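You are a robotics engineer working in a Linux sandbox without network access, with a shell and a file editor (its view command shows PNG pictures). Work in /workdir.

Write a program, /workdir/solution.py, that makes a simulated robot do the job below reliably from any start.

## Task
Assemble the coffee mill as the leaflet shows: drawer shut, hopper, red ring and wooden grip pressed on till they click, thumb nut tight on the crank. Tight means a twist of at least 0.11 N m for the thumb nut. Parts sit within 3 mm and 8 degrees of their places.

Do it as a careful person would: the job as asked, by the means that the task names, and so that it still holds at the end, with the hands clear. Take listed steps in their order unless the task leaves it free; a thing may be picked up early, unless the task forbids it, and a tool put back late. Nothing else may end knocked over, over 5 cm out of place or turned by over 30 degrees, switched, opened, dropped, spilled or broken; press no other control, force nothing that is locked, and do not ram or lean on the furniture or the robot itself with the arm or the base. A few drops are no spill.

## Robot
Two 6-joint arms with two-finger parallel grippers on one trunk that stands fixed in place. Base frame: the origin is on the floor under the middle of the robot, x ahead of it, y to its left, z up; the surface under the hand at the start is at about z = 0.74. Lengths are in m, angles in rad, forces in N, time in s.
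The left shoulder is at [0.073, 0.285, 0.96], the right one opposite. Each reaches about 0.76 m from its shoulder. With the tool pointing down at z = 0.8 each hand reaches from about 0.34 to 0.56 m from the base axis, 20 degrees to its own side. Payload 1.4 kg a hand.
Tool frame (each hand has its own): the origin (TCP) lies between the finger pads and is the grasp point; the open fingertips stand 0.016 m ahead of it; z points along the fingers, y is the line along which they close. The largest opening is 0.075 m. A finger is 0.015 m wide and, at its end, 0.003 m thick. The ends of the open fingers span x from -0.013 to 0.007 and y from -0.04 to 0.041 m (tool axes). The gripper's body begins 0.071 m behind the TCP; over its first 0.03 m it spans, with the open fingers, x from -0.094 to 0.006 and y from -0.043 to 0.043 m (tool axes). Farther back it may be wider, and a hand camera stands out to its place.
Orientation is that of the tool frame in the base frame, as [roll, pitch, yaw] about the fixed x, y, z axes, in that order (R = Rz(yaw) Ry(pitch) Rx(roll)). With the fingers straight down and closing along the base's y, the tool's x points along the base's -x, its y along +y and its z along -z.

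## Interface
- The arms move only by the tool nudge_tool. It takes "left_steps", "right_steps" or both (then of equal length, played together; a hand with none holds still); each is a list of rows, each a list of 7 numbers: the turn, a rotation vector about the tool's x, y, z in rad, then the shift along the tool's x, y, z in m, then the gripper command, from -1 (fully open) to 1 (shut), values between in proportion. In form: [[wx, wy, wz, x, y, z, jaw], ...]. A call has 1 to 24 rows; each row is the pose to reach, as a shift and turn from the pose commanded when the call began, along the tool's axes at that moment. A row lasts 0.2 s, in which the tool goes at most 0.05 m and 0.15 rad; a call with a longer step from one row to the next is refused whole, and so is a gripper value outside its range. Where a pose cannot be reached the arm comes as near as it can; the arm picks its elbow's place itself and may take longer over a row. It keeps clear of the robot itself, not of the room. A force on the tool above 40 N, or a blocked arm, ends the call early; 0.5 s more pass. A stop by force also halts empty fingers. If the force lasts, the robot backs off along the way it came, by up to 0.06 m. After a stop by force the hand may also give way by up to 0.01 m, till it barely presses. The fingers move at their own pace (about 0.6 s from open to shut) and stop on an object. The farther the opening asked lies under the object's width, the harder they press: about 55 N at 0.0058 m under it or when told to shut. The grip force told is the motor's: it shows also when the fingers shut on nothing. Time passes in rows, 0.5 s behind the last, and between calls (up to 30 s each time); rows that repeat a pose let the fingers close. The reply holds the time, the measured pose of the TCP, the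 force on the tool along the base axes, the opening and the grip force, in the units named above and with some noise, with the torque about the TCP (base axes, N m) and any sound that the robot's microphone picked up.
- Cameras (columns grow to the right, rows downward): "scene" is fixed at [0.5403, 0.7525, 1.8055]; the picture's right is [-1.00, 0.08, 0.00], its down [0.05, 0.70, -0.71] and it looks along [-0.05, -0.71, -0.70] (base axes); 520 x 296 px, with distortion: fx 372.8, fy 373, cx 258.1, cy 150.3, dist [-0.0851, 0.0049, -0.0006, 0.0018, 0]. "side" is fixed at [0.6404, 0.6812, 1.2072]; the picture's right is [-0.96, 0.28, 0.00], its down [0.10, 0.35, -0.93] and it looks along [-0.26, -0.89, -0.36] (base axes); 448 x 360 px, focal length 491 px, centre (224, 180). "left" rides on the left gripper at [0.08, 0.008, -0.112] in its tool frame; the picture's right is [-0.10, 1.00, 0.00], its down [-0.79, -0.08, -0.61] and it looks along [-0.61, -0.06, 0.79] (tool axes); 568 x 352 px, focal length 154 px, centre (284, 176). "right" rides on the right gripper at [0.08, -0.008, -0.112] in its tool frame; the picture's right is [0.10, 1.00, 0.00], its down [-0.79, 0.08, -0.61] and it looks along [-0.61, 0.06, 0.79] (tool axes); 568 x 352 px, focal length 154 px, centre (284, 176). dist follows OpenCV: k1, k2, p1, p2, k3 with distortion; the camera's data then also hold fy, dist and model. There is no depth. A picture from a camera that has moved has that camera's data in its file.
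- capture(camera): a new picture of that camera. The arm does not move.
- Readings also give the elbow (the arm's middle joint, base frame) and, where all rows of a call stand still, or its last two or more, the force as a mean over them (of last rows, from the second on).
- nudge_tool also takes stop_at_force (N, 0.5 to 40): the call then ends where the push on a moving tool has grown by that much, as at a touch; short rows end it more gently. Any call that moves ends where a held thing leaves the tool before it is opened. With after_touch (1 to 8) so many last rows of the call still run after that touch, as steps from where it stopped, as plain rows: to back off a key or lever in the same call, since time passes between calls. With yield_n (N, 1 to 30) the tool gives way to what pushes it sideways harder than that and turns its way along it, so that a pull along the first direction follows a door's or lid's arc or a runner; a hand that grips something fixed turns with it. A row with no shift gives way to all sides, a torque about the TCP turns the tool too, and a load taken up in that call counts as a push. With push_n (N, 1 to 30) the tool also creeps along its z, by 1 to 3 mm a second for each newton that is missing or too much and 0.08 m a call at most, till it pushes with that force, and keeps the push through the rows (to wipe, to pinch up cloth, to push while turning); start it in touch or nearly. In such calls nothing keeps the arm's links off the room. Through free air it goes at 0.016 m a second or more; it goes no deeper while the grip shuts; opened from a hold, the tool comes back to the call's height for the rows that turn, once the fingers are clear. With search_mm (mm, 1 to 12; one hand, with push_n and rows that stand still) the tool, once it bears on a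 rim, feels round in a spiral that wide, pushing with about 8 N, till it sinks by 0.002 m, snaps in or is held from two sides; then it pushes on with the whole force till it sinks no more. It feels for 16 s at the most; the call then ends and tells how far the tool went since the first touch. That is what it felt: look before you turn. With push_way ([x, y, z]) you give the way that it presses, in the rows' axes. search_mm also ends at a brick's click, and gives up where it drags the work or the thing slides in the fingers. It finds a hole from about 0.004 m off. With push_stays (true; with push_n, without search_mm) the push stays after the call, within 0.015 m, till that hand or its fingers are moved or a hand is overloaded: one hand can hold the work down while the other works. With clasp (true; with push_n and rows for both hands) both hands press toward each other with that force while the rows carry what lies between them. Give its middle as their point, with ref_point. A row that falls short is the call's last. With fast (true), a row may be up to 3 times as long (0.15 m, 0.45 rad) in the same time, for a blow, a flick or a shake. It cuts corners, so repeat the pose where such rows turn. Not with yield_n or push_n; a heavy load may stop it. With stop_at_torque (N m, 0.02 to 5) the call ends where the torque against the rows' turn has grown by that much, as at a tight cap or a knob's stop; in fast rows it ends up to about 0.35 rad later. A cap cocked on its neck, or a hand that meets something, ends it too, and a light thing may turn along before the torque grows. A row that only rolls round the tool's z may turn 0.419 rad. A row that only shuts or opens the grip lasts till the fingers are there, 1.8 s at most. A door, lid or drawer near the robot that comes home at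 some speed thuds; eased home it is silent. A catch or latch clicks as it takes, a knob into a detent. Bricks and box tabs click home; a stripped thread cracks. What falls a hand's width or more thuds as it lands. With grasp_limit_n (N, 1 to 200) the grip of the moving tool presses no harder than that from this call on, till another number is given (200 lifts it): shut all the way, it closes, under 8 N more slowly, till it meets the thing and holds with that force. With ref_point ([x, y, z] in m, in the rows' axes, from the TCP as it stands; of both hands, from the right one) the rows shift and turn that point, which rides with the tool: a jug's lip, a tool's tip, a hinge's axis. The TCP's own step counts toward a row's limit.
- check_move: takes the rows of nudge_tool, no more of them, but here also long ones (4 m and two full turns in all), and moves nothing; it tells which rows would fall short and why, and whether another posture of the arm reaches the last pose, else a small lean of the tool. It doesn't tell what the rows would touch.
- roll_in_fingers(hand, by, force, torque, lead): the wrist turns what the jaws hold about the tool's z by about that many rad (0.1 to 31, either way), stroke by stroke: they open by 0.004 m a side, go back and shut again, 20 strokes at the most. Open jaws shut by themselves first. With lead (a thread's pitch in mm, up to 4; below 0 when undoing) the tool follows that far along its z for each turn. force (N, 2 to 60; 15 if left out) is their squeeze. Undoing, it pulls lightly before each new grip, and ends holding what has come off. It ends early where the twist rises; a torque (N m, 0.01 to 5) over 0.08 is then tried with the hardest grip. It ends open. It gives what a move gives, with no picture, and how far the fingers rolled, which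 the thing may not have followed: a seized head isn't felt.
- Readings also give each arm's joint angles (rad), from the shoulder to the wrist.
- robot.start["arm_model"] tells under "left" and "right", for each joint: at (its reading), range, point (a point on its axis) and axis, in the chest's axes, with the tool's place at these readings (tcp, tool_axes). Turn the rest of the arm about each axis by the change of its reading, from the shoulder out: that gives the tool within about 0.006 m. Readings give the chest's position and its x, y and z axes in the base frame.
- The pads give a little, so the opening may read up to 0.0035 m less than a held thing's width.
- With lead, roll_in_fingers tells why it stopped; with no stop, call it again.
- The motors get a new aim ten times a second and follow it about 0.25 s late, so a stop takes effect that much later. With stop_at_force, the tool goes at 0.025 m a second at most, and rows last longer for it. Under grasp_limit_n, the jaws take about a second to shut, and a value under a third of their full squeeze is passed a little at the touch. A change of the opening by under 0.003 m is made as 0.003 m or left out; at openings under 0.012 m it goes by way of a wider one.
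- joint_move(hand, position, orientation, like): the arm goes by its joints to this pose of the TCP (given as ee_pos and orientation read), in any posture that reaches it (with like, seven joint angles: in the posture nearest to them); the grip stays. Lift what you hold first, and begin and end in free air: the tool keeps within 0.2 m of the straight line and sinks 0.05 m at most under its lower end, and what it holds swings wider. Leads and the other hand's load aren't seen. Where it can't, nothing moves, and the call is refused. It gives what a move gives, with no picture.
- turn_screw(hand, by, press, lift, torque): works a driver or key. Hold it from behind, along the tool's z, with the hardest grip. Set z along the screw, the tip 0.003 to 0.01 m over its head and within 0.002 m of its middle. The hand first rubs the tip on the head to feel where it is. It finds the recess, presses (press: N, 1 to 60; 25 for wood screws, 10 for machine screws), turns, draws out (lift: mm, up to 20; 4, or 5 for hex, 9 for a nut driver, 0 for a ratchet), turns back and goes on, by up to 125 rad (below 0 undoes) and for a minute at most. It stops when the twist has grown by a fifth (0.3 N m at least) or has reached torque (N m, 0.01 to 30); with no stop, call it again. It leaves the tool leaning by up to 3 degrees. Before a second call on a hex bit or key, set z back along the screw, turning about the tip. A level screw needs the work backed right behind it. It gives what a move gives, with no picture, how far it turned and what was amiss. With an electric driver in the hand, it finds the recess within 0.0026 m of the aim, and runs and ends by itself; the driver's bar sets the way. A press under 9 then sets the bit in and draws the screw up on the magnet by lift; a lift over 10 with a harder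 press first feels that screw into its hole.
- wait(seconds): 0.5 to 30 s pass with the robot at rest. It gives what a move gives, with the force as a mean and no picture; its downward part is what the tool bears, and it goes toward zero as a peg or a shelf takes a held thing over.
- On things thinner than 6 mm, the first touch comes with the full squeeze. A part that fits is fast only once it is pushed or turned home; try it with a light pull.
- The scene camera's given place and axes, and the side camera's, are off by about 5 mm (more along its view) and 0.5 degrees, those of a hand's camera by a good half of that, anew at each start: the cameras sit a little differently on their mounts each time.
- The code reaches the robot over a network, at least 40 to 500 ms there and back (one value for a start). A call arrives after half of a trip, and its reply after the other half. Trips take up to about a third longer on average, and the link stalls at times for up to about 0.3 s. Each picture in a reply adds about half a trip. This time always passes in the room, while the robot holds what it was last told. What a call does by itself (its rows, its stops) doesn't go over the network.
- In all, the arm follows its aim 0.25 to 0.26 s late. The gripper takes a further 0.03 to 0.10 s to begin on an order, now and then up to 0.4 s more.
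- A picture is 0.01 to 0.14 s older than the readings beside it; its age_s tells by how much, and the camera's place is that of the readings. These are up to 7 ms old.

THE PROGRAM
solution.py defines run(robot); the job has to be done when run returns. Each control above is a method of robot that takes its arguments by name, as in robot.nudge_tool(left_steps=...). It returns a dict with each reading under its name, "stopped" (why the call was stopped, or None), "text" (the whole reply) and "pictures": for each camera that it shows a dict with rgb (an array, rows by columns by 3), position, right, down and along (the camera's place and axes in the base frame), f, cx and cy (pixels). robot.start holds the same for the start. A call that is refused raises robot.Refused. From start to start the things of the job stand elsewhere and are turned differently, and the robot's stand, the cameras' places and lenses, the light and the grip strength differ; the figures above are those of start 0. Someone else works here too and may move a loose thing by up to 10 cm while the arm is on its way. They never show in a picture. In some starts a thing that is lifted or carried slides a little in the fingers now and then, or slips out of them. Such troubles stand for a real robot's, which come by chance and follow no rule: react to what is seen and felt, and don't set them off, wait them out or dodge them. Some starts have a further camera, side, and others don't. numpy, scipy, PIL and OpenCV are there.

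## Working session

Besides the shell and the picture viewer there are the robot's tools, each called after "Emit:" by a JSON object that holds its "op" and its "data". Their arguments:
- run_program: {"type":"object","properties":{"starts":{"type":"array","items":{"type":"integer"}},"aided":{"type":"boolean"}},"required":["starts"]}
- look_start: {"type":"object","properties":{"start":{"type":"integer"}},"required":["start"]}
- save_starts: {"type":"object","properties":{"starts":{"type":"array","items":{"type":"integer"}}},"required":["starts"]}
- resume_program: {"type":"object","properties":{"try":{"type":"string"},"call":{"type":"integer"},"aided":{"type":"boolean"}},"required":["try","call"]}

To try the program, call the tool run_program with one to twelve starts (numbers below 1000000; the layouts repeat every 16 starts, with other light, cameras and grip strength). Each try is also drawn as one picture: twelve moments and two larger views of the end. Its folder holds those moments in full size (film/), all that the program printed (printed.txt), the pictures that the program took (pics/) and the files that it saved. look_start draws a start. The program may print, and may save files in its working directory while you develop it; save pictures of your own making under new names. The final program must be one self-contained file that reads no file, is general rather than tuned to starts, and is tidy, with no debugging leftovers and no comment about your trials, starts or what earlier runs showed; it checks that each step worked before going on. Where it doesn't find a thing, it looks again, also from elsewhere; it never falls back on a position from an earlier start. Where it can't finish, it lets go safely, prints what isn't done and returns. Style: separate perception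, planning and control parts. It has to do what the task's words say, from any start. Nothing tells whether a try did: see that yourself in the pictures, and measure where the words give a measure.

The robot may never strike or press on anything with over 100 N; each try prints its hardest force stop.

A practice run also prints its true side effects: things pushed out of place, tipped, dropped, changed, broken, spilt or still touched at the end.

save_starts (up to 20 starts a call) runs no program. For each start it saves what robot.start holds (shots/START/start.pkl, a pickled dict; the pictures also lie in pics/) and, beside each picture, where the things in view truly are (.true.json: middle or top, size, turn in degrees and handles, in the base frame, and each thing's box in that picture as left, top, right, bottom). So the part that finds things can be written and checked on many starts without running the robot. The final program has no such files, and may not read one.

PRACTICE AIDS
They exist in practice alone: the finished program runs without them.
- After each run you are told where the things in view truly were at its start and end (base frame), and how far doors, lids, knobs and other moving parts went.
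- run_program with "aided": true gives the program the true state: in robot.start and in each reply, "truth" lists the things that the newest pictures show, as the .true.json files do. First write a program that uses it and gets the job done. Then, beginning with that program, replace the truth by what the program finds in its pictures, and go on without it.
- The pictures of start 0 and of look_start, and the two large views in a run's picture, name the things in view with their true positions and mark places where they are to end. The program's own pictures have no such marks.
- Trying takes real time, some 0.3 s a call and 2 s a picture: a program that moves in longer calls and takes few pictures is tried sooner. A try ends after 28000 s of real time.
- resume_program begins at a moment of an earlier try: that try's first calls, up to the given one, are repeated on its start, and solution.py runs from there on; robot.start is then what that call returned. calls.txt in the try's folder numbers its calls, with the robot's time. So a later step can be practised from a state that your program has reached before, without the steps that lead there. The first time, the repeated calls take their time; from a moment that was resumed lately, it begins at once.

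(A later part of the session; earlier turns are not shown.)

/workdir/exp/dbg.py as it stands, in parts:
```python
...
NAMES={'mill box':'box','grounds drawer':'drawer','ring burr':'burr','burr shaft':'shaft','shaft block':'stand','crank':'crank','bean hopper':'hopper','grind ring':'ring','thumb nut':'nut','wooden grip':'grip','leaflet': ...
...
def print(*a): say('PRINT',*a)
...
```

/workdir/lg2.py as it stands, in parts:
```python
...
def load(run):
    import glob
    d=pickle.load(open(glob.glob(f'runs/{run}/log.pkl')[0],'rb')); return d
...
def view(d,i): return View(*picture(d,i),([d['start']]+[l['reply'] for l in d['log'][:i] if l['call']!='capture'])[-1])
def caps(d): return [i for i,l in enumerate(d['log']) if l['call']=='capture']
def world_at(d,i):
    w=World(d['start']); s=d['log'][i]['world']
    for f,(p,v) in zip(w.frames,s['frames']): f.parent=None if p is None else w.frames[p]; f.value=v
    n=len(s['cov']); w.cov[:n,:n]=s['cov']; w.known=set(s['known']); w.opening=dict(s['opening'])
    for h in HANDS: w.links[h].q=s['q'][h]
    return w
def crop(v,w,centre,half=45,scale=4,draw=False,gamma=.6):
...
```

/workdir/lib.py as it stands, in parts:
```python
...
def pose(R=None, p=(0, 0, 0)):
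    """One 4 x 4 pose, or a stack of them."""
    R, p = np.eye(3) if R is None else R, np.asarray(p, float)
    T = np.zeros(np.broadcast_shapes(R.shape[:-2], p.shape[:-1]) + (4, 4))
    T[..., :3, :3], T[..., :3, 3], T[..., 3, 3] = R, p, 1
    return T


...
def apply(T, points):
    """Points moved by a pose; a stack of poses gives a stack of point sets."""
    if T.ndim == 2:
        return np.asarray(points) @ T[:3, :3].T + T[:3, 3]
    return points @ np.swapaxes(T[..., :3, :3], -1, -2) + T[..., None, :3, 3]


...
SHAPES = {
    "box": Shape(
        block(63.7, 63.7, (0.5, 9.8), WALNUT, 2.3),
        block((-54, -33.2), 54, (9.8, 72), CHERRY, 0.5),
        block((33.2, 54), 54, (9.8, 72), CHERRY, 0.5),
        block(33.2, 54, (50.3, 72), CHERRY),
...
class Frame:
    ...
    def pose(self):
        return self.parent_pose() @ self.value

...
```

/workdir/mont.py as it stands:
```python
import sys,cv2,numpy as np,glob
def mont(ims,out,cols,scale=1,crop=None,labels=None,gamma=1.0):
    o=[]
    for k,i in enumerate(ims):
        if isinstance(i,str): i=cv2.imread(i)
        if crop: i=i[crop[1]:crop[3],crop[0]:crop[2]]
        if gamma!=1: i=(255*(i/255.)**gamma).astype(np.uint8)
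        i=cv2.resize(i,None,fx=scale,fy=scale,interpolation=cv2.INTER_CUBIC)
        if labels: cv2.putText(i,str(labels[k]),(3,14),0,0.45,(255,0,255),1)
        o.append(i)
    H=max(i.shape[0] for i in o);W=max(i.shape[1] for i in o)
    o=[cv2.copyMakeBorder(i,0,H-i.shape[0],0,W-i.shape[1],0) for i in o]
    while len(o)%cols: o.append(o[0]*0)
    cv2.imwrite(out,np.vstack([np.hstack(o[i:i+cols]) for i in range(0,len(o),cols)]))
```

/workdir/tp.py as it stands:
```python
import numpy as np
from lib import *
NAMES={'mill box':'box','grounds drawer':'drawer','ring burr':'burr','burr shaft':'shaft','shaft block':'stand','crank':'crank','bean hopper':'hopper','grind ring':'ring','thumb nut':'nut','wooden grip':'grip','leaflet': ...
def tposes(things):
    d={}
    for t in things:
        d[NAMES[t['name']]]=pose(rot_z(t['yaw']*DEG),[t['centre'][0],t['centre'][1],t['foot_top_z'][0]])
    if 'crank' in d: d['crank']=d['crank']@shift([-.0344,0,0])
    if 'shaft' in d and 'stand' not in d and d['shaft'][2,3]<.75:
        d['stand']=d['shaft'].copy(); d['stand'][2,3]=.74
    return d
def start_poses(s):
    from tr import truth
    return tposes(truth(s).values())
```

Emit:
{"op": "run_program", "data": {"starts": [10,2,0,3,4,7], "aided": true}}

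```text
start 10: the program ran to its end; ended at 1118 s after 539 calls; force stops 0; side effects: none; picture: runs/020_start10/film.png
truly, at the start (base frame, m): mill box middle [0.56, -0.125, 0.788], turned -154.0 degrees; grounds drawer middle [0.548, 0.047, 0.762], turned -102.0 degrees; ring burr middle [0.454, 0.274, 0.75], turned 26.0 degrees; burr shaft middle [0.571, 0.18, 0.807], turned -56.0 degrees; crank middle [0.321, -0.292, 0.752], turned -64.0 degrees; bean hopper middle [0.367, -0.149, 0.77], turned -149.0 degrees; grind ring middle [0.427, -0.292, 0.747], turned -83.0 degrees; thumb nut middle [0.493, -0.253, 0.749], turned 135.0 degrees; wooden grip middle [0.598, -0.326, 0.758], turned 41.0 degrees; shaft block middle [0.571, 0.18, 0.751], turned -56.0 degrees
truly, at the end (base frame, m): mill box middle [0.287, 0.0, 0.788], turned 153.0 degrees; grounds drawer middle [0.296, 0.019, 0.772], turned 153.0 degrees; ring burr middle [0.287, 0.001, 0.834], turned -27.0 degrees; burr shaft middle [0.287, 0.0, 0.86], turned -42.0 degrees; crank middle [0.256, 0.016, 0.912], turned 153.0 degrees; bean hopper middle [0.287, 0.0, 0.856], turned 153.0 degrees; grind ring middle [0.286, 0.0, 0.893], turned 20.0 degrees; thumb nut middle [0.286, 0.0, 0.92], turned 91.0 degrees; wooden grip middle [0.224, 0.032, 0.928], turned 103.0 degrees

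start 2: the program ran to its end; ended at 695 s after 323 calls; force stops 1, the hardest at 40 N; side effects: none; picture: runs/020_start2/film.png
truly, at the start (base frame, m): mill box middle [0.567, -0.013, 0.788], turned -73.0 degrees; grounds drawer middle [0.462, 0.35, 0.762], turned 167.0 degrees; ring burr middle [0.41, 0.167, 0.75], turned -133.0 degrees; burr shaft middle [0.625, 0.359, 0.807], turned -61.0 degrees; crank middle [0.491, 0.127, 0.752], turned 116.0 degrees; bean hopper middle [0.526, -0.308, 0.77], turned 74.0 degrees; grind ring middle [0.516, 0.232, 0.747], turned -57.0 degrees; thumb nut middle [0.4, 0.024, 0.749], turned 174.0 degrees; wooden grip middle [0.348, 0.086, 0.758], turned -23.0 degrees
truly, at the end (base frame, m): mill box middle [0.3, -0.023, 0.788], turned 15.0 degrees; grounds drawer middle [0.306, -0.042, 0.772], turned 15.0 degrees; ring burr middle [0.3, -0.024, 0.834], turned -165.0 degrees; burr shaft middle [0.3, -0.023, 0.86], turned -106.0 degrees; crank middle [0.491, 0.127, 0.752], turned 116.0 degrees; bean hopper middle [0.434, -0.296, 0.777], turned 97.0 degrees; grind ring middle [0.516, 0.232, 0.747], turned -57.0 degrees; thumb nut middle [0.4, 0.024, 0.749], turned 174.0 degrees; wooden grip middle [0.348, 0.086, 0.758], turned -23.0 degrees; shaft block middle [0.622, 0.359, 0.751], turned -61.0 degrees

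start 0: the program ran to its end; ended at 981 s after 435 calls; force stops 0; side effects: none; picture: runs/020_start0/film.png
truly, at the start (base frame, m): mill box middle [0.486, -0.109, 0.788], turned -149.0 degrees; grounds drawer middle [0.597, -0.206, 0.762], turned -35.0 degrees; ring burr middle [0.668, 0.031, 0.75], turned -127.0 degrees; burr shaft middle [0.693, -0.119, 0.807], turned -164.0 degrees; crank middle [0.291, -0.205, 0.752], turned 149.0 degrees; bean hopper middle [0.396, -0.322, 0.77], turned -96.0 degrees; grind ring middle [0.39, -0.604, 0.747], turned -175.0 degrees; thumb nut middle [0.426, -0.441, 0.749], turned 17.0 degrees; wooden grip middle [0.379, -0.536, 0.758], turned -66.0 degrees; leaflet middle [0.648, -0.492, 0.873], turned -128.0 degrees
truly, at the end (base frame, m): mill box middle [0.303, -0.005, 0.788], turned 164.0 degrees; grounds drawer middle [0.309, 0.015, 0.772], turned 164.0 degrees; ring burr middle [0.304, -0.006, 0.834], turned 163.0 degrees; burr shaft middle [0.702, -0.118, 0.807], turned -164.0 degrees; crank middle [0.291, -0.205, 0.752], turned 149.0 degrees; bean hopper middle [0.396, -0.322, 0.77], turned -96.0 degrees; grind ring middle [0.39, -0.604, 0.747], turned -175.0 degrees; thumb nut middle [0.426, -0.441, 0.749], turned 17.0 degrees; wooden grip middle [0.379, -0.536, 0.758], turned -66.0 degrees; leaflet middle [0.648, -0.492, 0.873], turned -128.0 degrees

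start 3: the program ran to its end; ended at 1235 s after 577 calls; force stops 0; side effects: none; picture: runs/020_start3/film.png
truly, at the start (base frame, m): mill box middle [0.625, 0.231, 0.788], turned 75.0 degrees; grounds drawer middle [0.351, 0.198, 0.762], turned -172.0 degrees; ring burr middle [0.456, 0.451, 0.75], turned 19.0 degrees; burr shaft middle [0.583, 0.477, 0.807], turned -115.0 degrees; crank middle [0.377, 0.06, 0.752], turned 30.0 degrees; bean hopper middle [0.759, -0.063, 0.77], turned 65.0 degrees; grind ring middle [0.525, 0.369, 0.747], turned -7.0 degrees; thumb nut middle [0.537, -0.051, 0.749], turned -166.0 degrees; wooden grip middle [0.513, -0.191, 0.758], turned -34.0 degrees
truly, at the end (base frame, m): mill box middle [0.303, -0.052, 0.788], turned 47.0 degrees; grounds drawer middle [0.318, -0.066, 0.772], turned 47.0 degrees; ring burr middle [0.303, -0.052, 0.834], turned -131.0 degrees; burr shaft middle [0.303, -0.052, 0.86], turned -150.0 degrees; crank middle [0.326, -0.025, 0.911], turned 49.0 degrees; bean hopper middle [0.303, -0.052, 0.855], turned 47.0 degrees; grind ring middle [0.303, -0.052, 0.893], turned -22.0 degrees; thumb nut middle [0.303, -0.052, 0.919], turned -154.0 degrees; wooden grip middle [0.349, 0.002, 0.927], turned 0.0 degrees; shaft block middle [0.581, 0.477, 0.751], turned -114.0 degrees

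start 4: the program ran to its end; ended at 318 s after 129 calls; force stops 0; side effects: none; picture: runs/020_start4/film.png
truly, at the start (base frame, m): mill box middle [0.53, -0.003, 0.788], turned -88.0 degrees; grounds drawer middle [0.447, 0.186, 0.762], turned 98.0 degrees; ring burr middle [0.46, 0.307, 0.75], turned -115.0 degrees; burr shaft middle [0.614, 0.134, 0.807], turned -106.0 degrees; crank middle [0.44, -0.232, 0.752], turned 106.0 degrees; bean hopper middle [0.577, -0.263, 0.77], turned 98.0 degrees; grind ring middle [0.354, -0.082, 0.747], turned 65.0 degrees; thumb nut middle [0.745, -0.33, 0.749], turned -114.0 degrees; wooden grip middle [0.417, 0.023, 0.758], turned 68.0 degrees; shaft block middle [0.614, 0.134, 0.751], turned -106.0 degrees
truly, at the end (base frame, m): mill box middle [0.307, 0.022, 0.788], turned 149.0 degrees; grounds drawer middle [0.317, 0.039, 0.772], turned 149.0 degrees; ring burr middle [0.46, 0.307, 0.75], turned -115.0 degrees; burr shaft middle [0.614, 0.134, 0.807], turned -106.0 degrees; crank middle [0.44, -0.232, 0.752], turned 106.0 degrees; bean hopper middle [0.577, -0.263, 0.77], turned 98.0 degrees; grind ring middle [0.354, -0.082, 0.747], turned 65.0 degrees; thumb nut middle [0.745, -0.33, 0.749], turned -114.0 degrees; wooden grip middle [0.417, 0.023, 0.758], turned 68.0 degrees; shaft block middle [0.614, 0.134, 0.751], turned -106.0 degrees

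start 7: the program ran to its end; ended at 1667 s after 825 calls; force stops 0; side effects: mill knob on the floor; picture: runs/020_start7/film.png
truly, at the start (base frame, m): mill box middle [0.494, -0.118, 0.788], turned 152.0 degrees; grounds drawer middle [0.769, -0.125, 0.762], turned -127.0 degrees; ring burr middle [0.665, -0.245, 0.75], turned 32.0 degrees; burr shaft middle [0.669, -0.043, 0.807], turned -124.0 degrees; crank middle [0.547, -0.311, 0.752], turned -71.0 degrees; bean hopper middle [0.338, -0.38, 0.77], turned 135.0 degrees; grind ring middle [0.45, -0.273, 0.747], turned 33.0 degrees; thumb nut middle [0.464, -0.548, 0.749], turned -58.0 degrees; wooden grip middle [0.56, -0.416, 0.758], turned -158.0 degrees
truly, at the end (base frame, m): mill box middle [0.308, -0.002, 0.788], turned 164.0 degrees; grounds drawer middle [0.314, 0.018, 0.772], turned 165.0 degrees; ring burr middle [0.309, -0.002, 0.834], turned 165.0 degrees; burr shaft middle [0.309, -0.002, 0.86], turned -153.0 degrees; crank middle [0.334, 0.022, 0.911], turned 42.0 degrees; bean hopper middle [0.308, -0.002, 0.855], turned -16.0 degrees; grind ring middle [0.309, -0.002, 0.893], turned 24.0 degrees; thumb nut middle [0.309, -0.001, 0.919], turned 173.0 degrees
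```

```bash
cd /workdir && cat > o.sh <<'E'
#!/bin/bash
# o.sh RUNGLOB [from-call] [to-call]: compact out.txt ; X=regex to drop
for d in runs/$1; do echo "== $d"; grep -v '^    [a-z~^]\|^  File\|Traceback' $d/out.txt | grep -v "${X:-^$}" | awk -v a=${2:-0} -v b=${3:-99999} '($1+0>=a && $1+0<=b) || $1+0==0' | sed 's/  */ /g; s/ e-t / /g; s/\[ /[/g; s/ \]/]/g; s/PRINT //; s/Setback with/!!/' | uniq | cut -c1-${W:-150}; done
E
X="twist\|lifted" ./o.sh 020_start10; grep twist runs/020_start10/out.txt | awk '{printf "%s:%s/%s/%s ",$1,$3,$5,$13}'
```

```text
== runs/020_start10
 28 STOCK missing [] 1 box yaw box [-1.7 -4.8 0.7] yaw -0 tilt 0/0 foot 0
 28 PICK box right cost 0.4 tilt 18 width 55 from [558.2 -129.7] goal [300. 0. 740.] yaw 165
 52 PICK drawer left cost 0.7 tilt 6 width 12 from [545.8 43.9] goal [333.6 131.8 751.] yaw 165
 70 aligned [-0.9 0.3 -0.7] drawer [-3.7 -1.8 0.9] yaw -1 tilt 1/2 foot 12 box [-3.4 -3.5 0.3] y
 74 aligned [0.6 -0.4 0.1] drawer [-3.8 -1.7 0.8] yaw -1 tilt 1/1 foot 13 box [-3.4 -3.5 0.3] y
 81 inserted left 44.7 drawer [-4.1 -1.8 0.9] yaw -0 tilt 0/0 foot 10
 96 look left right left 0.25
 96 SHUT drawer [-3. -1.9 0.4] yaw 0 tilt 0/0 foot 10 [0.7 -0.9 -0.2]
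 96 PICK burr left cost 0.0 tilt 12 width 38 from [451.7 272.3] goal [300.1 1.8 824.6] yaw -15
111 look left right grip 0.25
111 !! the burr: not where it was: grip
118 find grip lean 0 0.94 4 grip [-2.2 -6.6 0.3] yaw -0 tilt 0/0 foot 0
118 find grip lean 80 0.79 4 grip [1.2 -10.4 -2.5] yaw 0 tilt 79/0 foot 0
118 PICK burr left cost 0.0 tilt 12 width 38 from [303.5 0.2] goal [300.2 1.8 824.6] yaw -15
133 aligned [0.1 0. -0.] burr [-2.6 -3.2 -0.2] yaw -0 tilt 0/1 foot 102 box [-2.8 -3.2 0.4] y
137 inserted left 0.7 burr [-3.2 -3.4 -0.5] yaw -0 tilt 0/0 foot 86
142 SEATED burr [-2.9 -3.3 -0.] yaw -1 tilt 1/0 foot 84 match 0.65 [-0.5 -0.7 83.6]
142 PICK shaft left cost 0.1 tilt 18 width 8 from [569.9 177.] goal [300.5 2. 798.2] yaw -15
162 aligned [1. -0.7 0.1] shaft [-2.8 -4. 1.] yaw -2 tilt 0/0 foot 111 box [-2.6 -3.1 0.4] y
170 aligned [-0.2 -0.5 0.3] shaft [-2.7 -3.6 0.2] yaw -2 tilt 0/1 foot 90 box [-2.6 -3.1 0.4] y
173 inserted left 0.4 shaft [-1.7 -2.6 -0.6] yaw -2 tilt 0/0 foot 59
178 SEATED shaft [-2.5 -2.9 -0.4] yaw -2 tilt 0/0 foot 58 match 0.75 [0.3 -0. 57.7]
178 PICK hopper right cost 0.6 tilt 18 width 17 from [364. -153.8] goal [300.5 2. 824.6] yaw -15
199 aligned [-0.4 0.9 -1.2] hopper [-3.3 -3.3 0.2] yaw -0 tilt 0/0 foot 191 box [-2.7 -3.4 0.5] y
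211 aligned [0. 0.3 -0.3] hopper [-3.2 -2.7 0.2] yaw -0 tilt 0/0 foot 144 box [-2.9 -3.4 0.5] y
217 inserted left 0.4 hopper [-2.3 -3.7 -0.2] yaw 0 tilt 0/0 foot 85
223 >> heard: snap
224 pressed True hopper [-2.3 -3.7 -0.4] yaw 0 tilt 0/0 foot 84
229 SEATED hopper [-2.9 -2.9 0.] yaw 0 tilt 0/0 foot 84 match 0.92 [0.2 -0.4 84.]
229 PICK ring right cost 0.0 tilt 12 width 29 from [424.3 -297.3] goal [300. 1.9 885.6] yaw 46
251 aligned [-0.3 0.3 0.4] ring [-2.7 -3.7 0.6] yaw -0 tilt 0/1 foot 187 box [-3. -3.5 0.5] y
256 inserted left 1.5 ring [-3.1 -3.7 -0.3] yaw 0 tilt 0/1 foot 147
261 >> heard: snap
262 pressed True ring [-3. -4.8 -0.2] yaw 0 tilt 0/1 foot 146
267 SEATED ring [-2.8 -3.8 -0.4] yaw 0 tilt 0/0 foot 146 match 0.98 [-0.1 0.2 145.7]
267 PICK crank right cost 0.2 tilt 12 width 11 from [303. -266.3] goal [299.9 1.6 899.1] yaw 76
302 aligned [0.2 -0.5 -0.1] crank [-3.4 -4.2 -0.3] yaw -0 tilt 0/1 foot 185 box [-2.7 -3.4 0.5] y
308 inserted left 0.9 crank [-3.9 -4.2 0.6] yaw 0 tilt 1/2 foot 158
313 SEATED crank [-2.6 -3.4 0.] yaw 0 tilt 10/10 foot 147 match 0.97 [-0.3 0. 160.9]
313 PICK nut right cost 0.6 tilt 0 width 23 from [490.1 -258.1] goal [300.2 1.8 909.] yaw -14
355 aligned [-0.1 0.6 -0.2] nut [-2.5 -3.1 1.] yaw -0 tilt 0/1 foot 185 box [-2.1 -2.9 0.5] y
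357 inserted left 5.9 nut [-3.3 -3.2 0.6] yaw -0 tilt 0/0 foot 175
379 run_down right nutz 170 c 56 s-c -13 n-s -52 tilt 1 box [0.303, 0.005] 165.0
414 tighten right nutz 170 c 55 s-c -19 n-s 133 tilt 0 box [0.303, 0.005] 165.0
416 crank 54.7 nutz 170 c 55 s-c -19 n-s 133 tilt 0 box [0.303, 0.005] 165.0
431 crank 4.4 nutz 170 c 7 s-c -19 n-s 133 tilt 1 box [0.287, 0.0] 153.0
434 look left right nut 0.46
434 crank 7.8 nutz 170 c 8 s-c -18 n-s 133 tilt 1 box [0.287, 0.0] 153.0
437 crank 11.6 nutz 170 c 12 s-c -19 n-s 133 tilt 1 box [0.287, 0.0] 153.0
440 crank 15.3 nutz 170 c 16 s-c -19 n-s 133 tilt 1 box [0.287, 0.0] 153.0
443 crank 19.6 nutz 170 c 20 s-c -19 n-s 134 tilt 1 box [0.287, 0.0] 153.0
446 crank 23.4 nutz 170 c 24 s-c -19 n-s 133 tilt 1 box [0.287, 0.0] 153.0
449 crank 28.0 nutz 170 c 28 s-c -19 n-s 134 tilt 1 box [0.287, 0.0] 153.0
452 crank 31.8 nutz 170 c 32 s-c -18 n-s 133 tilt 1 box [0.287, 0.0] 153.0
455 crank 34.9 nutz 170 c 36 s-c -19 n-s 133 tilt 1 box [0.287, 0.0] 153.0
458 crank 38.8 nutz 170 c 39 s-c -18 n-s 133 tilt 1 box [0.287, 0.0] 153.0
461 crank 43.0 nutz 170 c 44 s-c -19 n-s 133 tilt 1 box [0.287, 0.0] 153.0
464 crank 46.6 nutz 170 c 47 s-c -18 n-s 133 tilt 1 box [0.287, 0.0] 153.0
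467 crank 51.0 nutz 170 c 51 s-c -18 n-s 133 tilt 1 box [0.287, 0.0] 153.0
471 centre_crank right nutz 170 c 44 s-c -17 n-s 133 tilt 0 box [0.287, 0.0] 153.0
473 crank 43.6 nutz 170 c 44 s-c -17 n-s 133 tilt 0 box [0.287, 0.0] 153.0
480 crank -127.1 nutz 170 c -127 s-c -15 n-s 133 tilt 0 box [0.287, 0.0] 153.0
488 crank 153.0 nutz 170 c 153 s-c -15 n-s 133 tilt 1 box [0.287, 0.0] 153.0
489 point_crank right nutz 170 c 153 s-c -15 n-s 133 tilt 1 box [0.287, 0.0] 153.0
491 SEATED nut [-1.1 -2.9 0.3] yaw -0 tilt 0/1 foot 170 match 0.83 [-0.4 0.2 169.4]
491 PICK grip right cost 0.1 tilt 18 width 30 from [595.6 -331.9] goal [222.1 29.6 909.5] yaw 63
521 aligned [0.3 -0.1 -0.1] grip [-1.8 -3.3 0.5] yaw 0 tilt 1/5 foot 187 box [-2.4 -2.8 0.5] y
523 inserted left 1.4 grip [-2.3 -3.6 -0.] yaw 0 tilt 0/5 foot 170
528 >> heard: snap, pop
529 pressed True grip [-1.7 -4.2 0.2] yaw -0 tilt 1/2 foot 166
534 SEATED grip [-1.9 -2.8 -0.8] yaw -0 tilt 1/1 foot 170 match 0.92 [70.5 -0.2 168.7]
539 The mill is assembled.
539 VERDICT dr 1,-21,10/0/0 bu 0,-1,84/0/0 sh 0,0,58/-15/1 ho 0,0,85/0/0 ri 1,0,146/0/0 cr 35,-0,160/0/1 nu 1,0,170/0/1 gr 71,0,170/0/1
539 wall 1563 cpu 102
362:0.017/0.02/152 364:0.017/0.02/-56 366:0.018/0.01/96 368:0.015/0.03/-112 370:0.014/0.06/42 372:0.015/-0.01/-164 374:0.015/0.07/-11 376:0.015/0.06/143 378:0.080/0.18/-52 381:0.074/0.13/-56 382:0.079/0.19/-62 383:0.084/0.17/-68 384:0.089/0.09/-73 385:0.090/0.19/-78 386:0.097/0.23/-84 387:0.106/0.21/-89 388:0.111/0.21/-95 389:0.121/0.17/-101 390:0.125/0.20/-107 391:0.135/0.25/-112 392:0.138/0.23/-118 393:0.148/0.25/-124 394:0.154/0.28/-130 395:0.156/0.26/-136 396:0.162/0.31/-140 397:0.162/0.28/-146 398:0.168/0.30/-152 399:0.172/0.25/-159 400:0.173/0.23/-164 401:0.177/0.26/-170 402:0.181/0.26/-175 403:0.183/0.31/179 404:0.182/0.18/172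 405:0.180/0.18/166 406:0.179/0.21/160 407:0.174/0.19/154 408:0.174/0.22/148 409:0.176/0.22/143 410:0.175/0.17/138 411:0.185/0.27/133 412:0.240/0.38/133 434:0.034/-0.07/133 437:0.033/0.00/133 440:0.032/-0.03/133 443:0.033/-0.02/134 446:0.038/-0.02/133 449:0.035/-0.03/134 452:0.030/-0.03/133 455:0.019/0.01/133 458:0.010/-0.06/133 461:0.007/-0.04/133 464:0.008/-0.06/133 467:0.010/-0.05/133 
```

View /workdir/runs/020_start10/film.png

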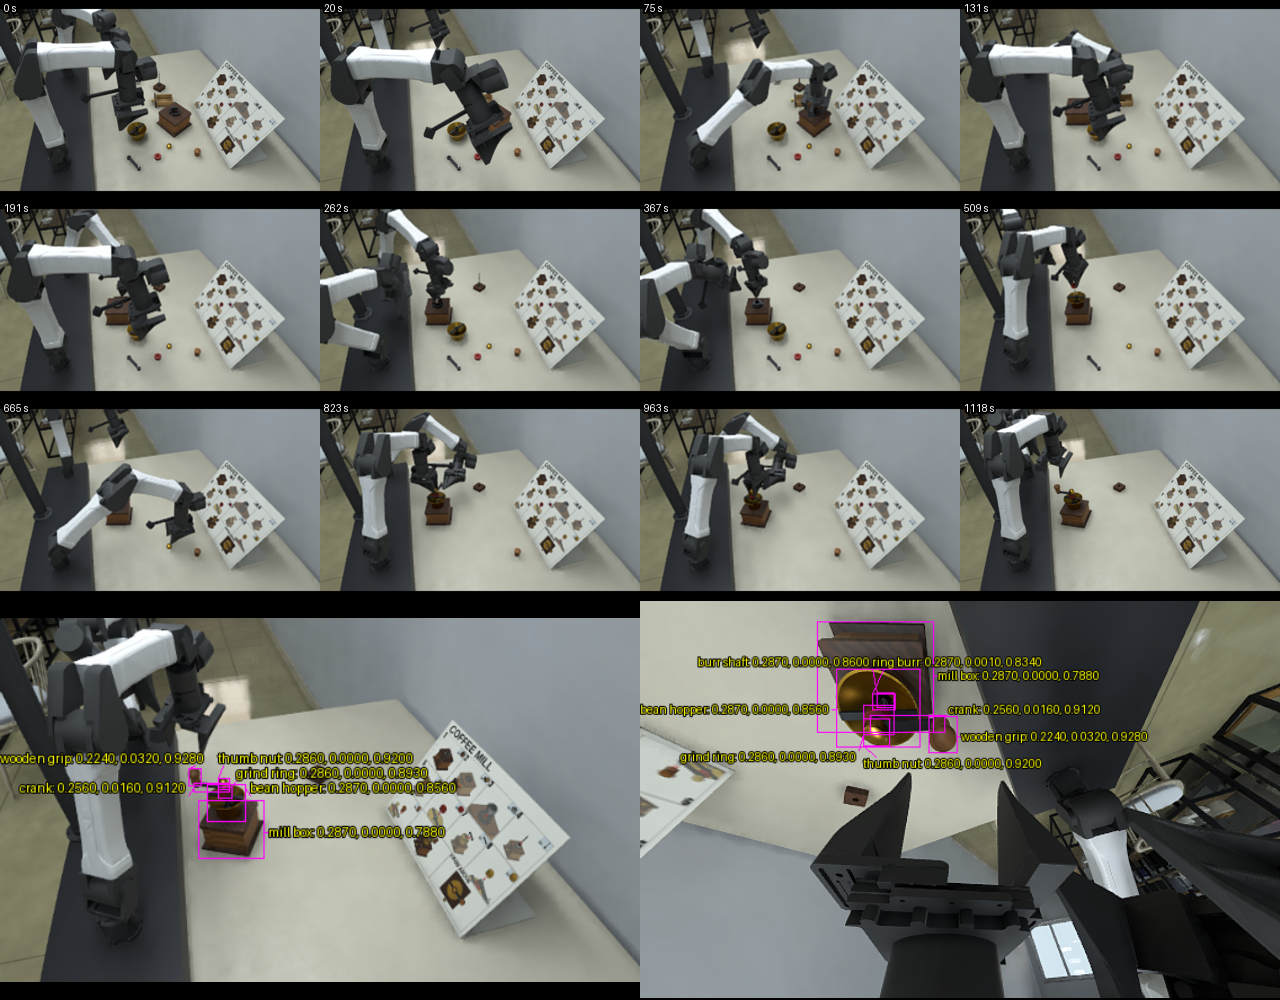

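```bash
cd /workdir && grep -H "heard\|VERDICT" runs/020_*/out.txt runs/017*/out.txt | sed 's/runs.//; s/.out.txt//; s/  */ /g' | cut -c1-170; X="twist\|lifted\|aligned\|  crank \|SEATED\|snap$\|pressed True" ./o.sh 020_start3 200; X="lifted" ./o.sh 020_start4 75
```

```text
020_start0:435 VERDICT dr -0,-21,10/0/0 bu -1,1,84/-1/0 sh -415,-1,5/32/0 ho -177,279,0/-80/0 ri -249,552,0/0/0 cr -44,196,0/-15/0 nu -238,385,0/0/0 gr -219,489,0/0/0
020_start10:223 >> heard: snap
020_start10:261 >> heard: snap
020_start10:528 >> heard: snap, pop
020_start10:539 VERDICT dr 1,-21,10/0/0 bu 0,-1,84/0/0 sh 0,0,58/-15/1 ho 0,0,85/0/0 ri 1,0,146/0/0 cr 35,-0,160/0/1 nu 1,0,170/0/1 gr 71,0,170/0/1
020_start2:323 VERDICT dr 1,-20,10/0/0 bu -0,-1,84/0/0 sh 0,0,58/-31/0 ho 59,-298,-30/82/74 ri 275,190,0/0/0 cr 223,95,0/101/0 nu 109,20,0/0/0 gr 75,93,0/0/0
020_start3:293 >> heard: snap
020_start3:339 >> heard: snap
020_start3:569 >> heard: snap
020_start3:577 VERDICT dr -0,-21,10/0/0 bu 0,0,84/2/0 sh 0,0,58/-17/1 ho 0,0,84/0/0 ri 0,0,146/0/1 cr 35,2,158/2/1 nu 0,0,170/0/1 gr 71,3,168/0/1
020_start4:129 VERDICT dr 0,-20,10/0/0 bu 16,-323,0/-84/0 sh -205,-254,5/15/0 ho -378,105,0/-51/0 ri -94,65,0/0/0 cr -245,149,0/-43/0 nu -557,76,0/0/0 gr -94,-58,0/0/0
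020_start7:398 >> heard: snap
020_start7:474 >> heard: snap
020_start7:759 PRINT No click was heard from the grip.
020_start7:761 >> heard: thud, thud, thud
020_start7:762 >> heard: thud, thud, thud
020_start7:825 VERDICT dr -0,-21,10/1/0 bu -1,-0,84/1/0 sh -1,-0,58/43/1 ho 0,0,84/0/0 ri -1,-0,146/0/1 cr -18,-30,159/-122/1 nu -1,-1,170/0/1 gr 531,-1629,-745/0/78
017_start10:169 >> heard: snap
== runs/020_start3
209 inserted left 0.4 shaft [-2.7 3.1 0.] yaw 2 tilt 0/0 foot 58
214 PICK hopper right cost 6.6 tilt 0 width 4 from [759.3 -61.1] goal [390. -330. 740.] yaw 150
218 look right hopper 0.07
218 !! the hopper: not where it was: hopper
225 find hopper lean 0 0.93 4 hopper [0. 2.5 0.8] yaw -1 tilt 0/0 foot 0
225 PICK hopper right cost 2.2 tilt 48 width 17 from [698. -80.5] goal [510. -390. 740.] yaw -30
248 PICK hopper right cost 0.0 tilt 12 width 17 from [511. -388.9] goal [300.1 -49.8 824.4] yaw 46
287 inserted left 0.5 hopper [-2.3 2.4 -0.3] yaw -1 tilt 0/0 foot 85
299 PICK ring left cost 0.0 tilt 12 width 29 from [523.8 373.4] goal [300.2 -49.7 885.8] yaw -74
334 inserted left 0.9 ring [-3.2 2.6 -0.6] yaw -0 tilt 0/0 foot 147
345 PICK crank left cost 1.0 tilt -12 width 11 from [344.5 46.4] goal [385.6 120. 740.] yaw 0
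353 look left hopper 0.19
367 look left hopper 0.54
367 PICK crank left cost 0.1 tilt 12 width 11 from [386.7 121.3] goal [300. -49.4 899.5] yaw -14
405 inserted left 1.2 crank [-2.8 3.5 0.4] yaw 0 tilt 0/1 foot 159
410 PICK nut right cost 0.8 tilt -0 width 23 from [535.4 -48.4] goal [300.4 -49.5 909.5] yaw 91
449 inserted left 5.8 nut [-2.8 3. 1.1] yaw 0 tilt 0/0 foot 175
480 run_down right nutz 170 c 84 s-c -15 n-s 30 tilt 0 box [0.303, -0.053] 47.0
494 tighten right nutz 170 c 81 s-c -20 n-s -4 tilt 0 box [0.303, -0.053] 47.0
537 centre_crank right nutz 170 c 50 s-c -20 n-s -4 tilt 1 box [0.303, -0.052] 47.0
540 point_crank right nutz 170 c 50 s-c -20 n-s -4 tilt 1 box [0.303, -0.052] 47.0
542 PICK grip right cost 0.0 tilt 11 width 30 from [511. -189.8] goal [346.5 3.9 909.3] yaw 34
546 look right drawer 0.50
565 inserted left 1.1 grip [-2.3 1. 0.7] yaw 0 tilt 1/1 foot 170
577 The mill is assembled.
577 VERDICT dr -0,-21,10/0/0 bu 0,0,84/2/0 sh 0,0,58/-17/1 ho 0,0,84/0/0 ri 0,0,146/0/1 cr 35,2,158/2/1 nu 0,0,170/0/1 gr 71,3,168/0/1
577 wall 1510 cpu 89
== runs/020_start4
 76 find burr lean 0 0.54 4 burr [151.8 -546.8 0.2] yaw 64 tilt 0/0 foot 0
 76 PICK drawer left cost 0.2 tilt 12 width 12 from [445.8 191.7] goal [369.7 143.2 751.1] yaw 150
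 93 aligned [1.5 -1. 0.9] drawer [-1.5 6.4 0.5] yaw -0 tilt 1/2 foot 15 box [-1.9 4.7 0.3] y
 96 aligned [0.2 -0. -1.2] drawer [-2. 6.2 0.4] yaw -1 tilt 1/2 foot 12 box [-1.9 4.7 0.3] y
105 inserted left 45.3 drawer [-2.3 5.7 -0.3] yaw 0 tilt 0/0 foot 11
119 look left right left 0.45
119 SHUT drawer [-1.2 6.3 0.4] yaw 0 tilt 0/0 foot 10 [0.1 -0.8 -0.2]
119 !! the burr: the burr is out of reach
122 !! the burr: the burr is out of reach
123 !! the burr: the burr is out of reach
124 !! the burr: the burr is out of reach
125 !! the burr: the burr is out of reach
126 !! the burr: the burr is out of reach
127 !! the burr: the burr is out of reach
128 !! the burr: the burr is out of reach
129 Not done: burr, shaft, hopper, ring, crank, nut, grip
129 VERDICT dr 0,-20,10/0/0 bu 16,-323,0/-84/0 sh -205,-254,5/15/0 ho -378,105,0/-51/0 ri -94,65,0/0/0 cr -245,149,0/-43/0 nu -557,76,0/0/0 gr -94,-58
129 wall 357 cpu 75
```

```bash
cd /workdir && X="lifted" W=110 ./o.sh 020_start4 0 75;  X="lifted\|aligned\|SEATED" W=120 ./o.sh 020_start0 170 | head -40; X="aligned\|SEATED\|inserted" W=110 ./o.sh 020_start2 | head -60
```

```text
== runs/020_start4
 28 STOCK missing [] 1 box yaw box [-0.7 2.6 0.6] yaw -0 tilt 0/0 foot 0
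 28 PICK box left cost 0.8 tilt 42 width 55 from [529.2 -0.4] goal [300. 25. 740.] yaw 150
 55 PICK drawer left cost 0.2 tilt 12 width 12 from [444.5 191.1] goal [369.5 142.6 751.] yaw 150
 61 look left burr 0.28
 61 !! the drawer: not where it was: burr
 67 find burr lean 0 0.54 4 burr [-1.4 6.3 0.2] yaw 69 tilt 0/0 foot 0
 67 PICK drawer left cost 0.2 tilt 12 width 12 from [445.6 191.4] goal [369.7 143. 751.1] yaw 150
 70 !! the drawer: not where it was: burr
== runs/020_start0
176 !! the burr: the fingers didn't get the burr
180 PICK burr left cost 0.8 tilt 45 width 38 from [667.3 38.1] goal [510. 90. 740.] yaw 30
191 !! the burr: the fingers didn't get the burr
194 PICK burr left cost 0.8 tilt 45 width 38 from [668.9 41.2] goal [510. 60. 740.] yaw 30
205 !! the burr: the fingers didn't get the burr
208 PICK burr left cost 0.8 tilt 45 width 38 from [671.4 45.3] goal [510. 60. 740.] yaw 30
219 !! the burr: the fingers didn't get the burr
222 PICK burr left cost 0.9 tilt 45 width 38 from [674.8 49.7] goal [480. 120. 740.] yaw 30
233 !! the burr: the fingers didn't get the burr
236 PICK burr left cost 0.9 tilt 45 width 38 from [677.5 53.1] goal [510. 60. 740.] yaw 30
247 !! the burr: the fingers didn't get the burr
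250 PICK burr left cost 1.0 tilt 48 width 38 from [680.9 55.9] goal [540. 180. 740.] yaw 30
276 PICK burr left cost 0.0 tilt 12 width 38 from [541.1 181.1] goal [300.6 2.9 824.6] yaw -16
316 inserted left 0.9 burr [-2.1 8.5 0.7] yaw 1 tilt 0/0 foot 85
321 PICK shaft right cost 2.2 tilt 42 width 8 from [691.3 -113.3] goal [301.3 2.6 798.2] yaw 74
334 !! the shaft: the fingers didn't get the shaft
338 PICK shaft right cost 2.0 tilt 42 width 8 from [689.2 -113.8] goal [301.3 2.6 798.2] yaw 74
349 !! the shaft: the fingers didn't get the shaft
352 PICK shaft right cost 2.3 tilt 45 width 8 from [691.1 -113.8] goal [301.3 2.6 798.2] yaw 44
363 !! the shaft: the fingers didn't get the shaft
366 PICK shaft right cost 2.2 tilt 42 width 8 from [692.4 -118.2] goal [301.3 2.7 798.2] yaw 74
377 !! the shaft: the fingers didn't get the shaft
380 PICK shaft right cost 2.3 tilt 45 width 8 from [693.3 -112.8] goal [301.4 2.7 798.2] yaw 74
392 !! the shaft: the fingers didn't get the shaft
395 PICK shaft right cost 2.3 tilt 45 width 8 from [692.8 -113.1] goal [301.4 2.6 798.2] yaw 44
406 !! the shaft: the fingers didn't get the shaft
409 PICK shaft right cost 2.3 tilt 45 width 8 from [695.4 -115.1] goal [301.4 2.7 798.2] yaw 74
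420 !! the shaft: the fingers didn't get the shaft
423 PICK shaft right cost 2.3 tilt 45 width 8 from [694.6 -108.7] goal [301.4 2.6 798.2] yaw 44
434 !! the shaft: the fingers didn't get the shaft
435 Not done: shaft, hopper, ring, crank, nut, grip
435 VERDICT dr -0,-21,10/0/0 bu -1,1,84/-1/0 sh -415,-1,5/32/0 ho -177,279,0/-80/0 ri -249,552,0/0/0 cr -44,196,0/-15/0 
435 wall 884 cpu 86
== runs/020_start2
 28 STOCK missing [] 1 box yaw box [3.9 1.6 0.7] yaw 0 tilt 0/0 foot 0
 28 PICK box right cost 0.6 tilt 42 width 55 from [570.9 -11.4] goal [300. -25. 740.] yaw 15
 43 lifted w 52.8 box [3.5 -0.2 2.5] yaw -0 tilt 1/1 foot 31
 53 PICK drawer left cost 1.6 tilt 6 width 12 from [464.9 352.4] goal [269.7 240.2 740.] yaw 60
 67 lifted w 11.3 drawer [2.8 2.4 -0.1] yaw 1 tilt 1/0 foot 39
 75 PICK drawer right cost 0.7 tilt 30 width 12 from [272. 238.9] goal [337.3 -154.9 751.] yaw 15
 91 lifted w 11.2 drawer [3.5 0.6 0.2] yaw -1 tilt 1/0 foot 37
122 look left right right 0.23
122 SHUT drawer [3. -1. 0.4] yaw -0 tilt 0/0 foot 10 [0.4 -0.4 -0.1]
122 PICK burr left cost 0.0 tilt 12 width 38 from [413.3 168.4] goal [303.1 -22.5 824.4] yaw 15
126 !! the burr: not where it was: burr
133 find burr lean 0 0.80 4 burr [3.2 1.5 0.1] yaw 0 tilt 0/0 foot 0
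133 PICK burr left cost 0.0 tilt 12 width 38 from [413.2 168.5] goal [303.1 -22.4 824.5] yaw 15
147 lifted w 36.0 burr [2.7 2.1 0.8] yaw 0 tilt 2/0 foot 39
151 look left right hopper 0.53
174 PICK shaft left cost 0.7 tilt 30 width 8 from [628.2 361.2] goal [303. -22.1 798.1] yaw -15
188 lifted w 7.0 shaft [5.6 2.7 0.9] yaw 1 tilt 0/0 foot 43
227 PICK hopper right cost 0.4 tilt 18 width 17 from [530.3 -308.8] goal [303.1 -21.9 824.5] yaw 15
242 lifted w 16.3 hopper [3.4 -2.1 0.7] yaw -0 tilt 0/0 foot 36
243 >> stopped in row 6 (right hand): the held thing left the tool; the commanded pose is now the measured one
243 !! the hopper: the right arm stopped: stopped in row 6 (right hand): the held thing left the tool; the com
252 find hopper lean 0 0.57 4 hopper [4.7 -14.6 -7.2] yaw 83 tilt 0/74 foot -30
252 PICK hopper right cost 0.1 tilt 18 width 17 from [438.7 -316.6] goal [303. -22. 824.5] yaw 15
255 look right hopper 0.29
255 !! the hopper: not where it was: hopper
261 find hopper lean 0 0.58 4 hopper [0.8 -6.7 -7.2] yaw -52 tilt 0/74 foot -30
261 PICK hopper right cost 0.2 tilt 18 width 17 from [434.8 -308.7] goal [303. -21.9 824.5] yaw 15
264 look right hopper 0.28
267 look right hopper 0.28
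267 !! the hopper: not where it was: hopper
273 find hopper lean 0 0.57 4 hopper [2.2 -5. -6.2] yaw -46 tilt 0/74 foot -30
273 PICK hopper right cost 0.3 tilt 18 width 17 from [431.2 -322.] goal [303. -22.1 824.6] yaw 15
276 look right hopper 0.26
279 look right hopper 0.27 box 0.44 drawer 0.14
279 !! the hopper: not where it was: box, burr, drawer, hopper, shaft
285 find box lean 0 0.82 4 box [3.1 1. 0.3] yaw -0 tilt 0/0 foot 0
285 find hopper lean 0 0.61 4 hopper [3.3 -3.9 -7.2] yaw 55 tilt 0/74 foot -31
285 PICK hopper right cost 0.2 tilt 18 width 17 from [454.3 -351.9] goal [303. -22.3 824.5] yaw 15
288 look right hopper 0.42
291 look right hopper 0.18
291 !! the hopper: not where it was: hopper
297 find hopper lean 0 0.59 4 hopper [3.5 -7.2 -7.2] yaw 19 tilt 0/74 foot -17
297 PICK hopper right cost 0.2 tilt 18 width 17 from [441.5 -338.2] goal [303.1 -22.4 824.6] yaw 15
300 look right hopper 0.51
303 look right hopper 0.43
308 !! the hopper: the fingers didn't get the hopper
311 PICK hopper right cost 0.2 tilt 18 width 17 from [434.7 -335.3] goal [303.5 -22.6 824.6] yaw 15
314 look right hopper 0.17
314 !! the hopper: not where it was: hopper
320 find hopper lean 0 0.56 4 hopper [4.8 -6.5 -7.2] yaw -66 tilt 0/74 foot -30
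320 PICK hopper right cost 0.2 tilt 18 width 17 from [441.8 -306.5] goal [303.5 -22.7 824.6] yaw 15
322 >> stops so far: 1, the hardest at 40 N / stopped in row 5 (right hand): the force on the tool passed its 
322 !! the hopper: the right arm stopped: stopped in row 5 (right hand): the force on the tool passed its limi
323 >> stops so far: 1, the hardest at 40 N
323 Not done: hopper, ring, crank, nut, grip
323 VERDICT dr 1,-20,10/0/0 bu -0,-1,84/0/0 sh 0,0,58/-31/0 ho 59,-298,-30/82/74 ri 275,190,0/0/0 cr 223,95,0/
323 wall 712 cpu 70
```

```bash
cd /workdir && cat >> lg2.py <<'E'
def truth_at(d,i):
    t={}
    for l in [dict(reply=d['start'])]+d['log'][:i+1]: t.update({NAMES[x['name']]:x for x in l['reply'].get('truth') or []})
    return t
def strip(run,calls,name,half=45,scale=3,draw=0,out='v/a.png',cols=4,point=None):
    d=load(run) if isinstance(run,str) else run; ims=[];lab=[]
    for i in calls:
        if d['log'][i]['call']!='capture': continue
        w=world_at(d,i); v=view(d,i); t=truth_at(d,i)
        c=point if point is not None else t[name]['centre'] if name in t else apply(w.pose(name),SHAPES[name].middle)
        ims.append(crop(v,w,np.array(c),half,scale,draw)); lab.append('%d %s'%(i+1,v.camera))
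    mont(ims,out,cols,labels=lab)
E
python3 - <<'E'
from lg2 import *
d=load('020_start0')
for a,b,h in ((185,192,'left'),(255,266,'left'),(328,335,'right'),(343,350,'right')):
    print([(i+1,d['log'][i]['call'][0],round(d['log'][i]['reply'].get(h+'_grip_width',0)*1e3,1)) for i in range(a,b)])
c=[i for i in caps(d) if 180<=i<191]; strip(d,c,'burr',draw=1,out='v/a.png')
c=[i for i in caps(d) if 321<=i<349]; strip(d,c,'shaft',draw=1,out='v/b.png',half=60,scale=2.25)
mont(['v/a.png','v/b.png'],'v/c.png',1)
E
```

```text
[(186, 'c', 0.0), (187, 'n', 57.8), (188, 'n', 57.8), (189, 'n', 57.8), (190, 'n', 57.8), (191, 'n', 43.9), (192, 'n', 64.0)]
[(256, 'c', 0.0), (257, 'n', 57.8), (258, 'n', 57.8), (259, 'n', 57.8), (260, 'n', 57.8), (261, 'n', 41.3), (262, 'n', 41.3), (263, 'n', 41.3), (264, 'n', 41.6), (265, 'n', 41.6), (266, 'c', 0.0)]
[(329, 'c', 0.0), (330, 'n', 32.3), (331, 'n', 32.3), (332, 'n', 32.3), (333, 'n', 32.3), (334, 'n', 0.0), (335, 'n', 20.1)]
[(344, 'c', 0.0), (345, 'n', 32.3), (346, 'n', 32.3), (347, 'n', 32.3), (348, 'n', 32.3), (349, 'n', 0.0), (350, 'n', 20.1)]
```

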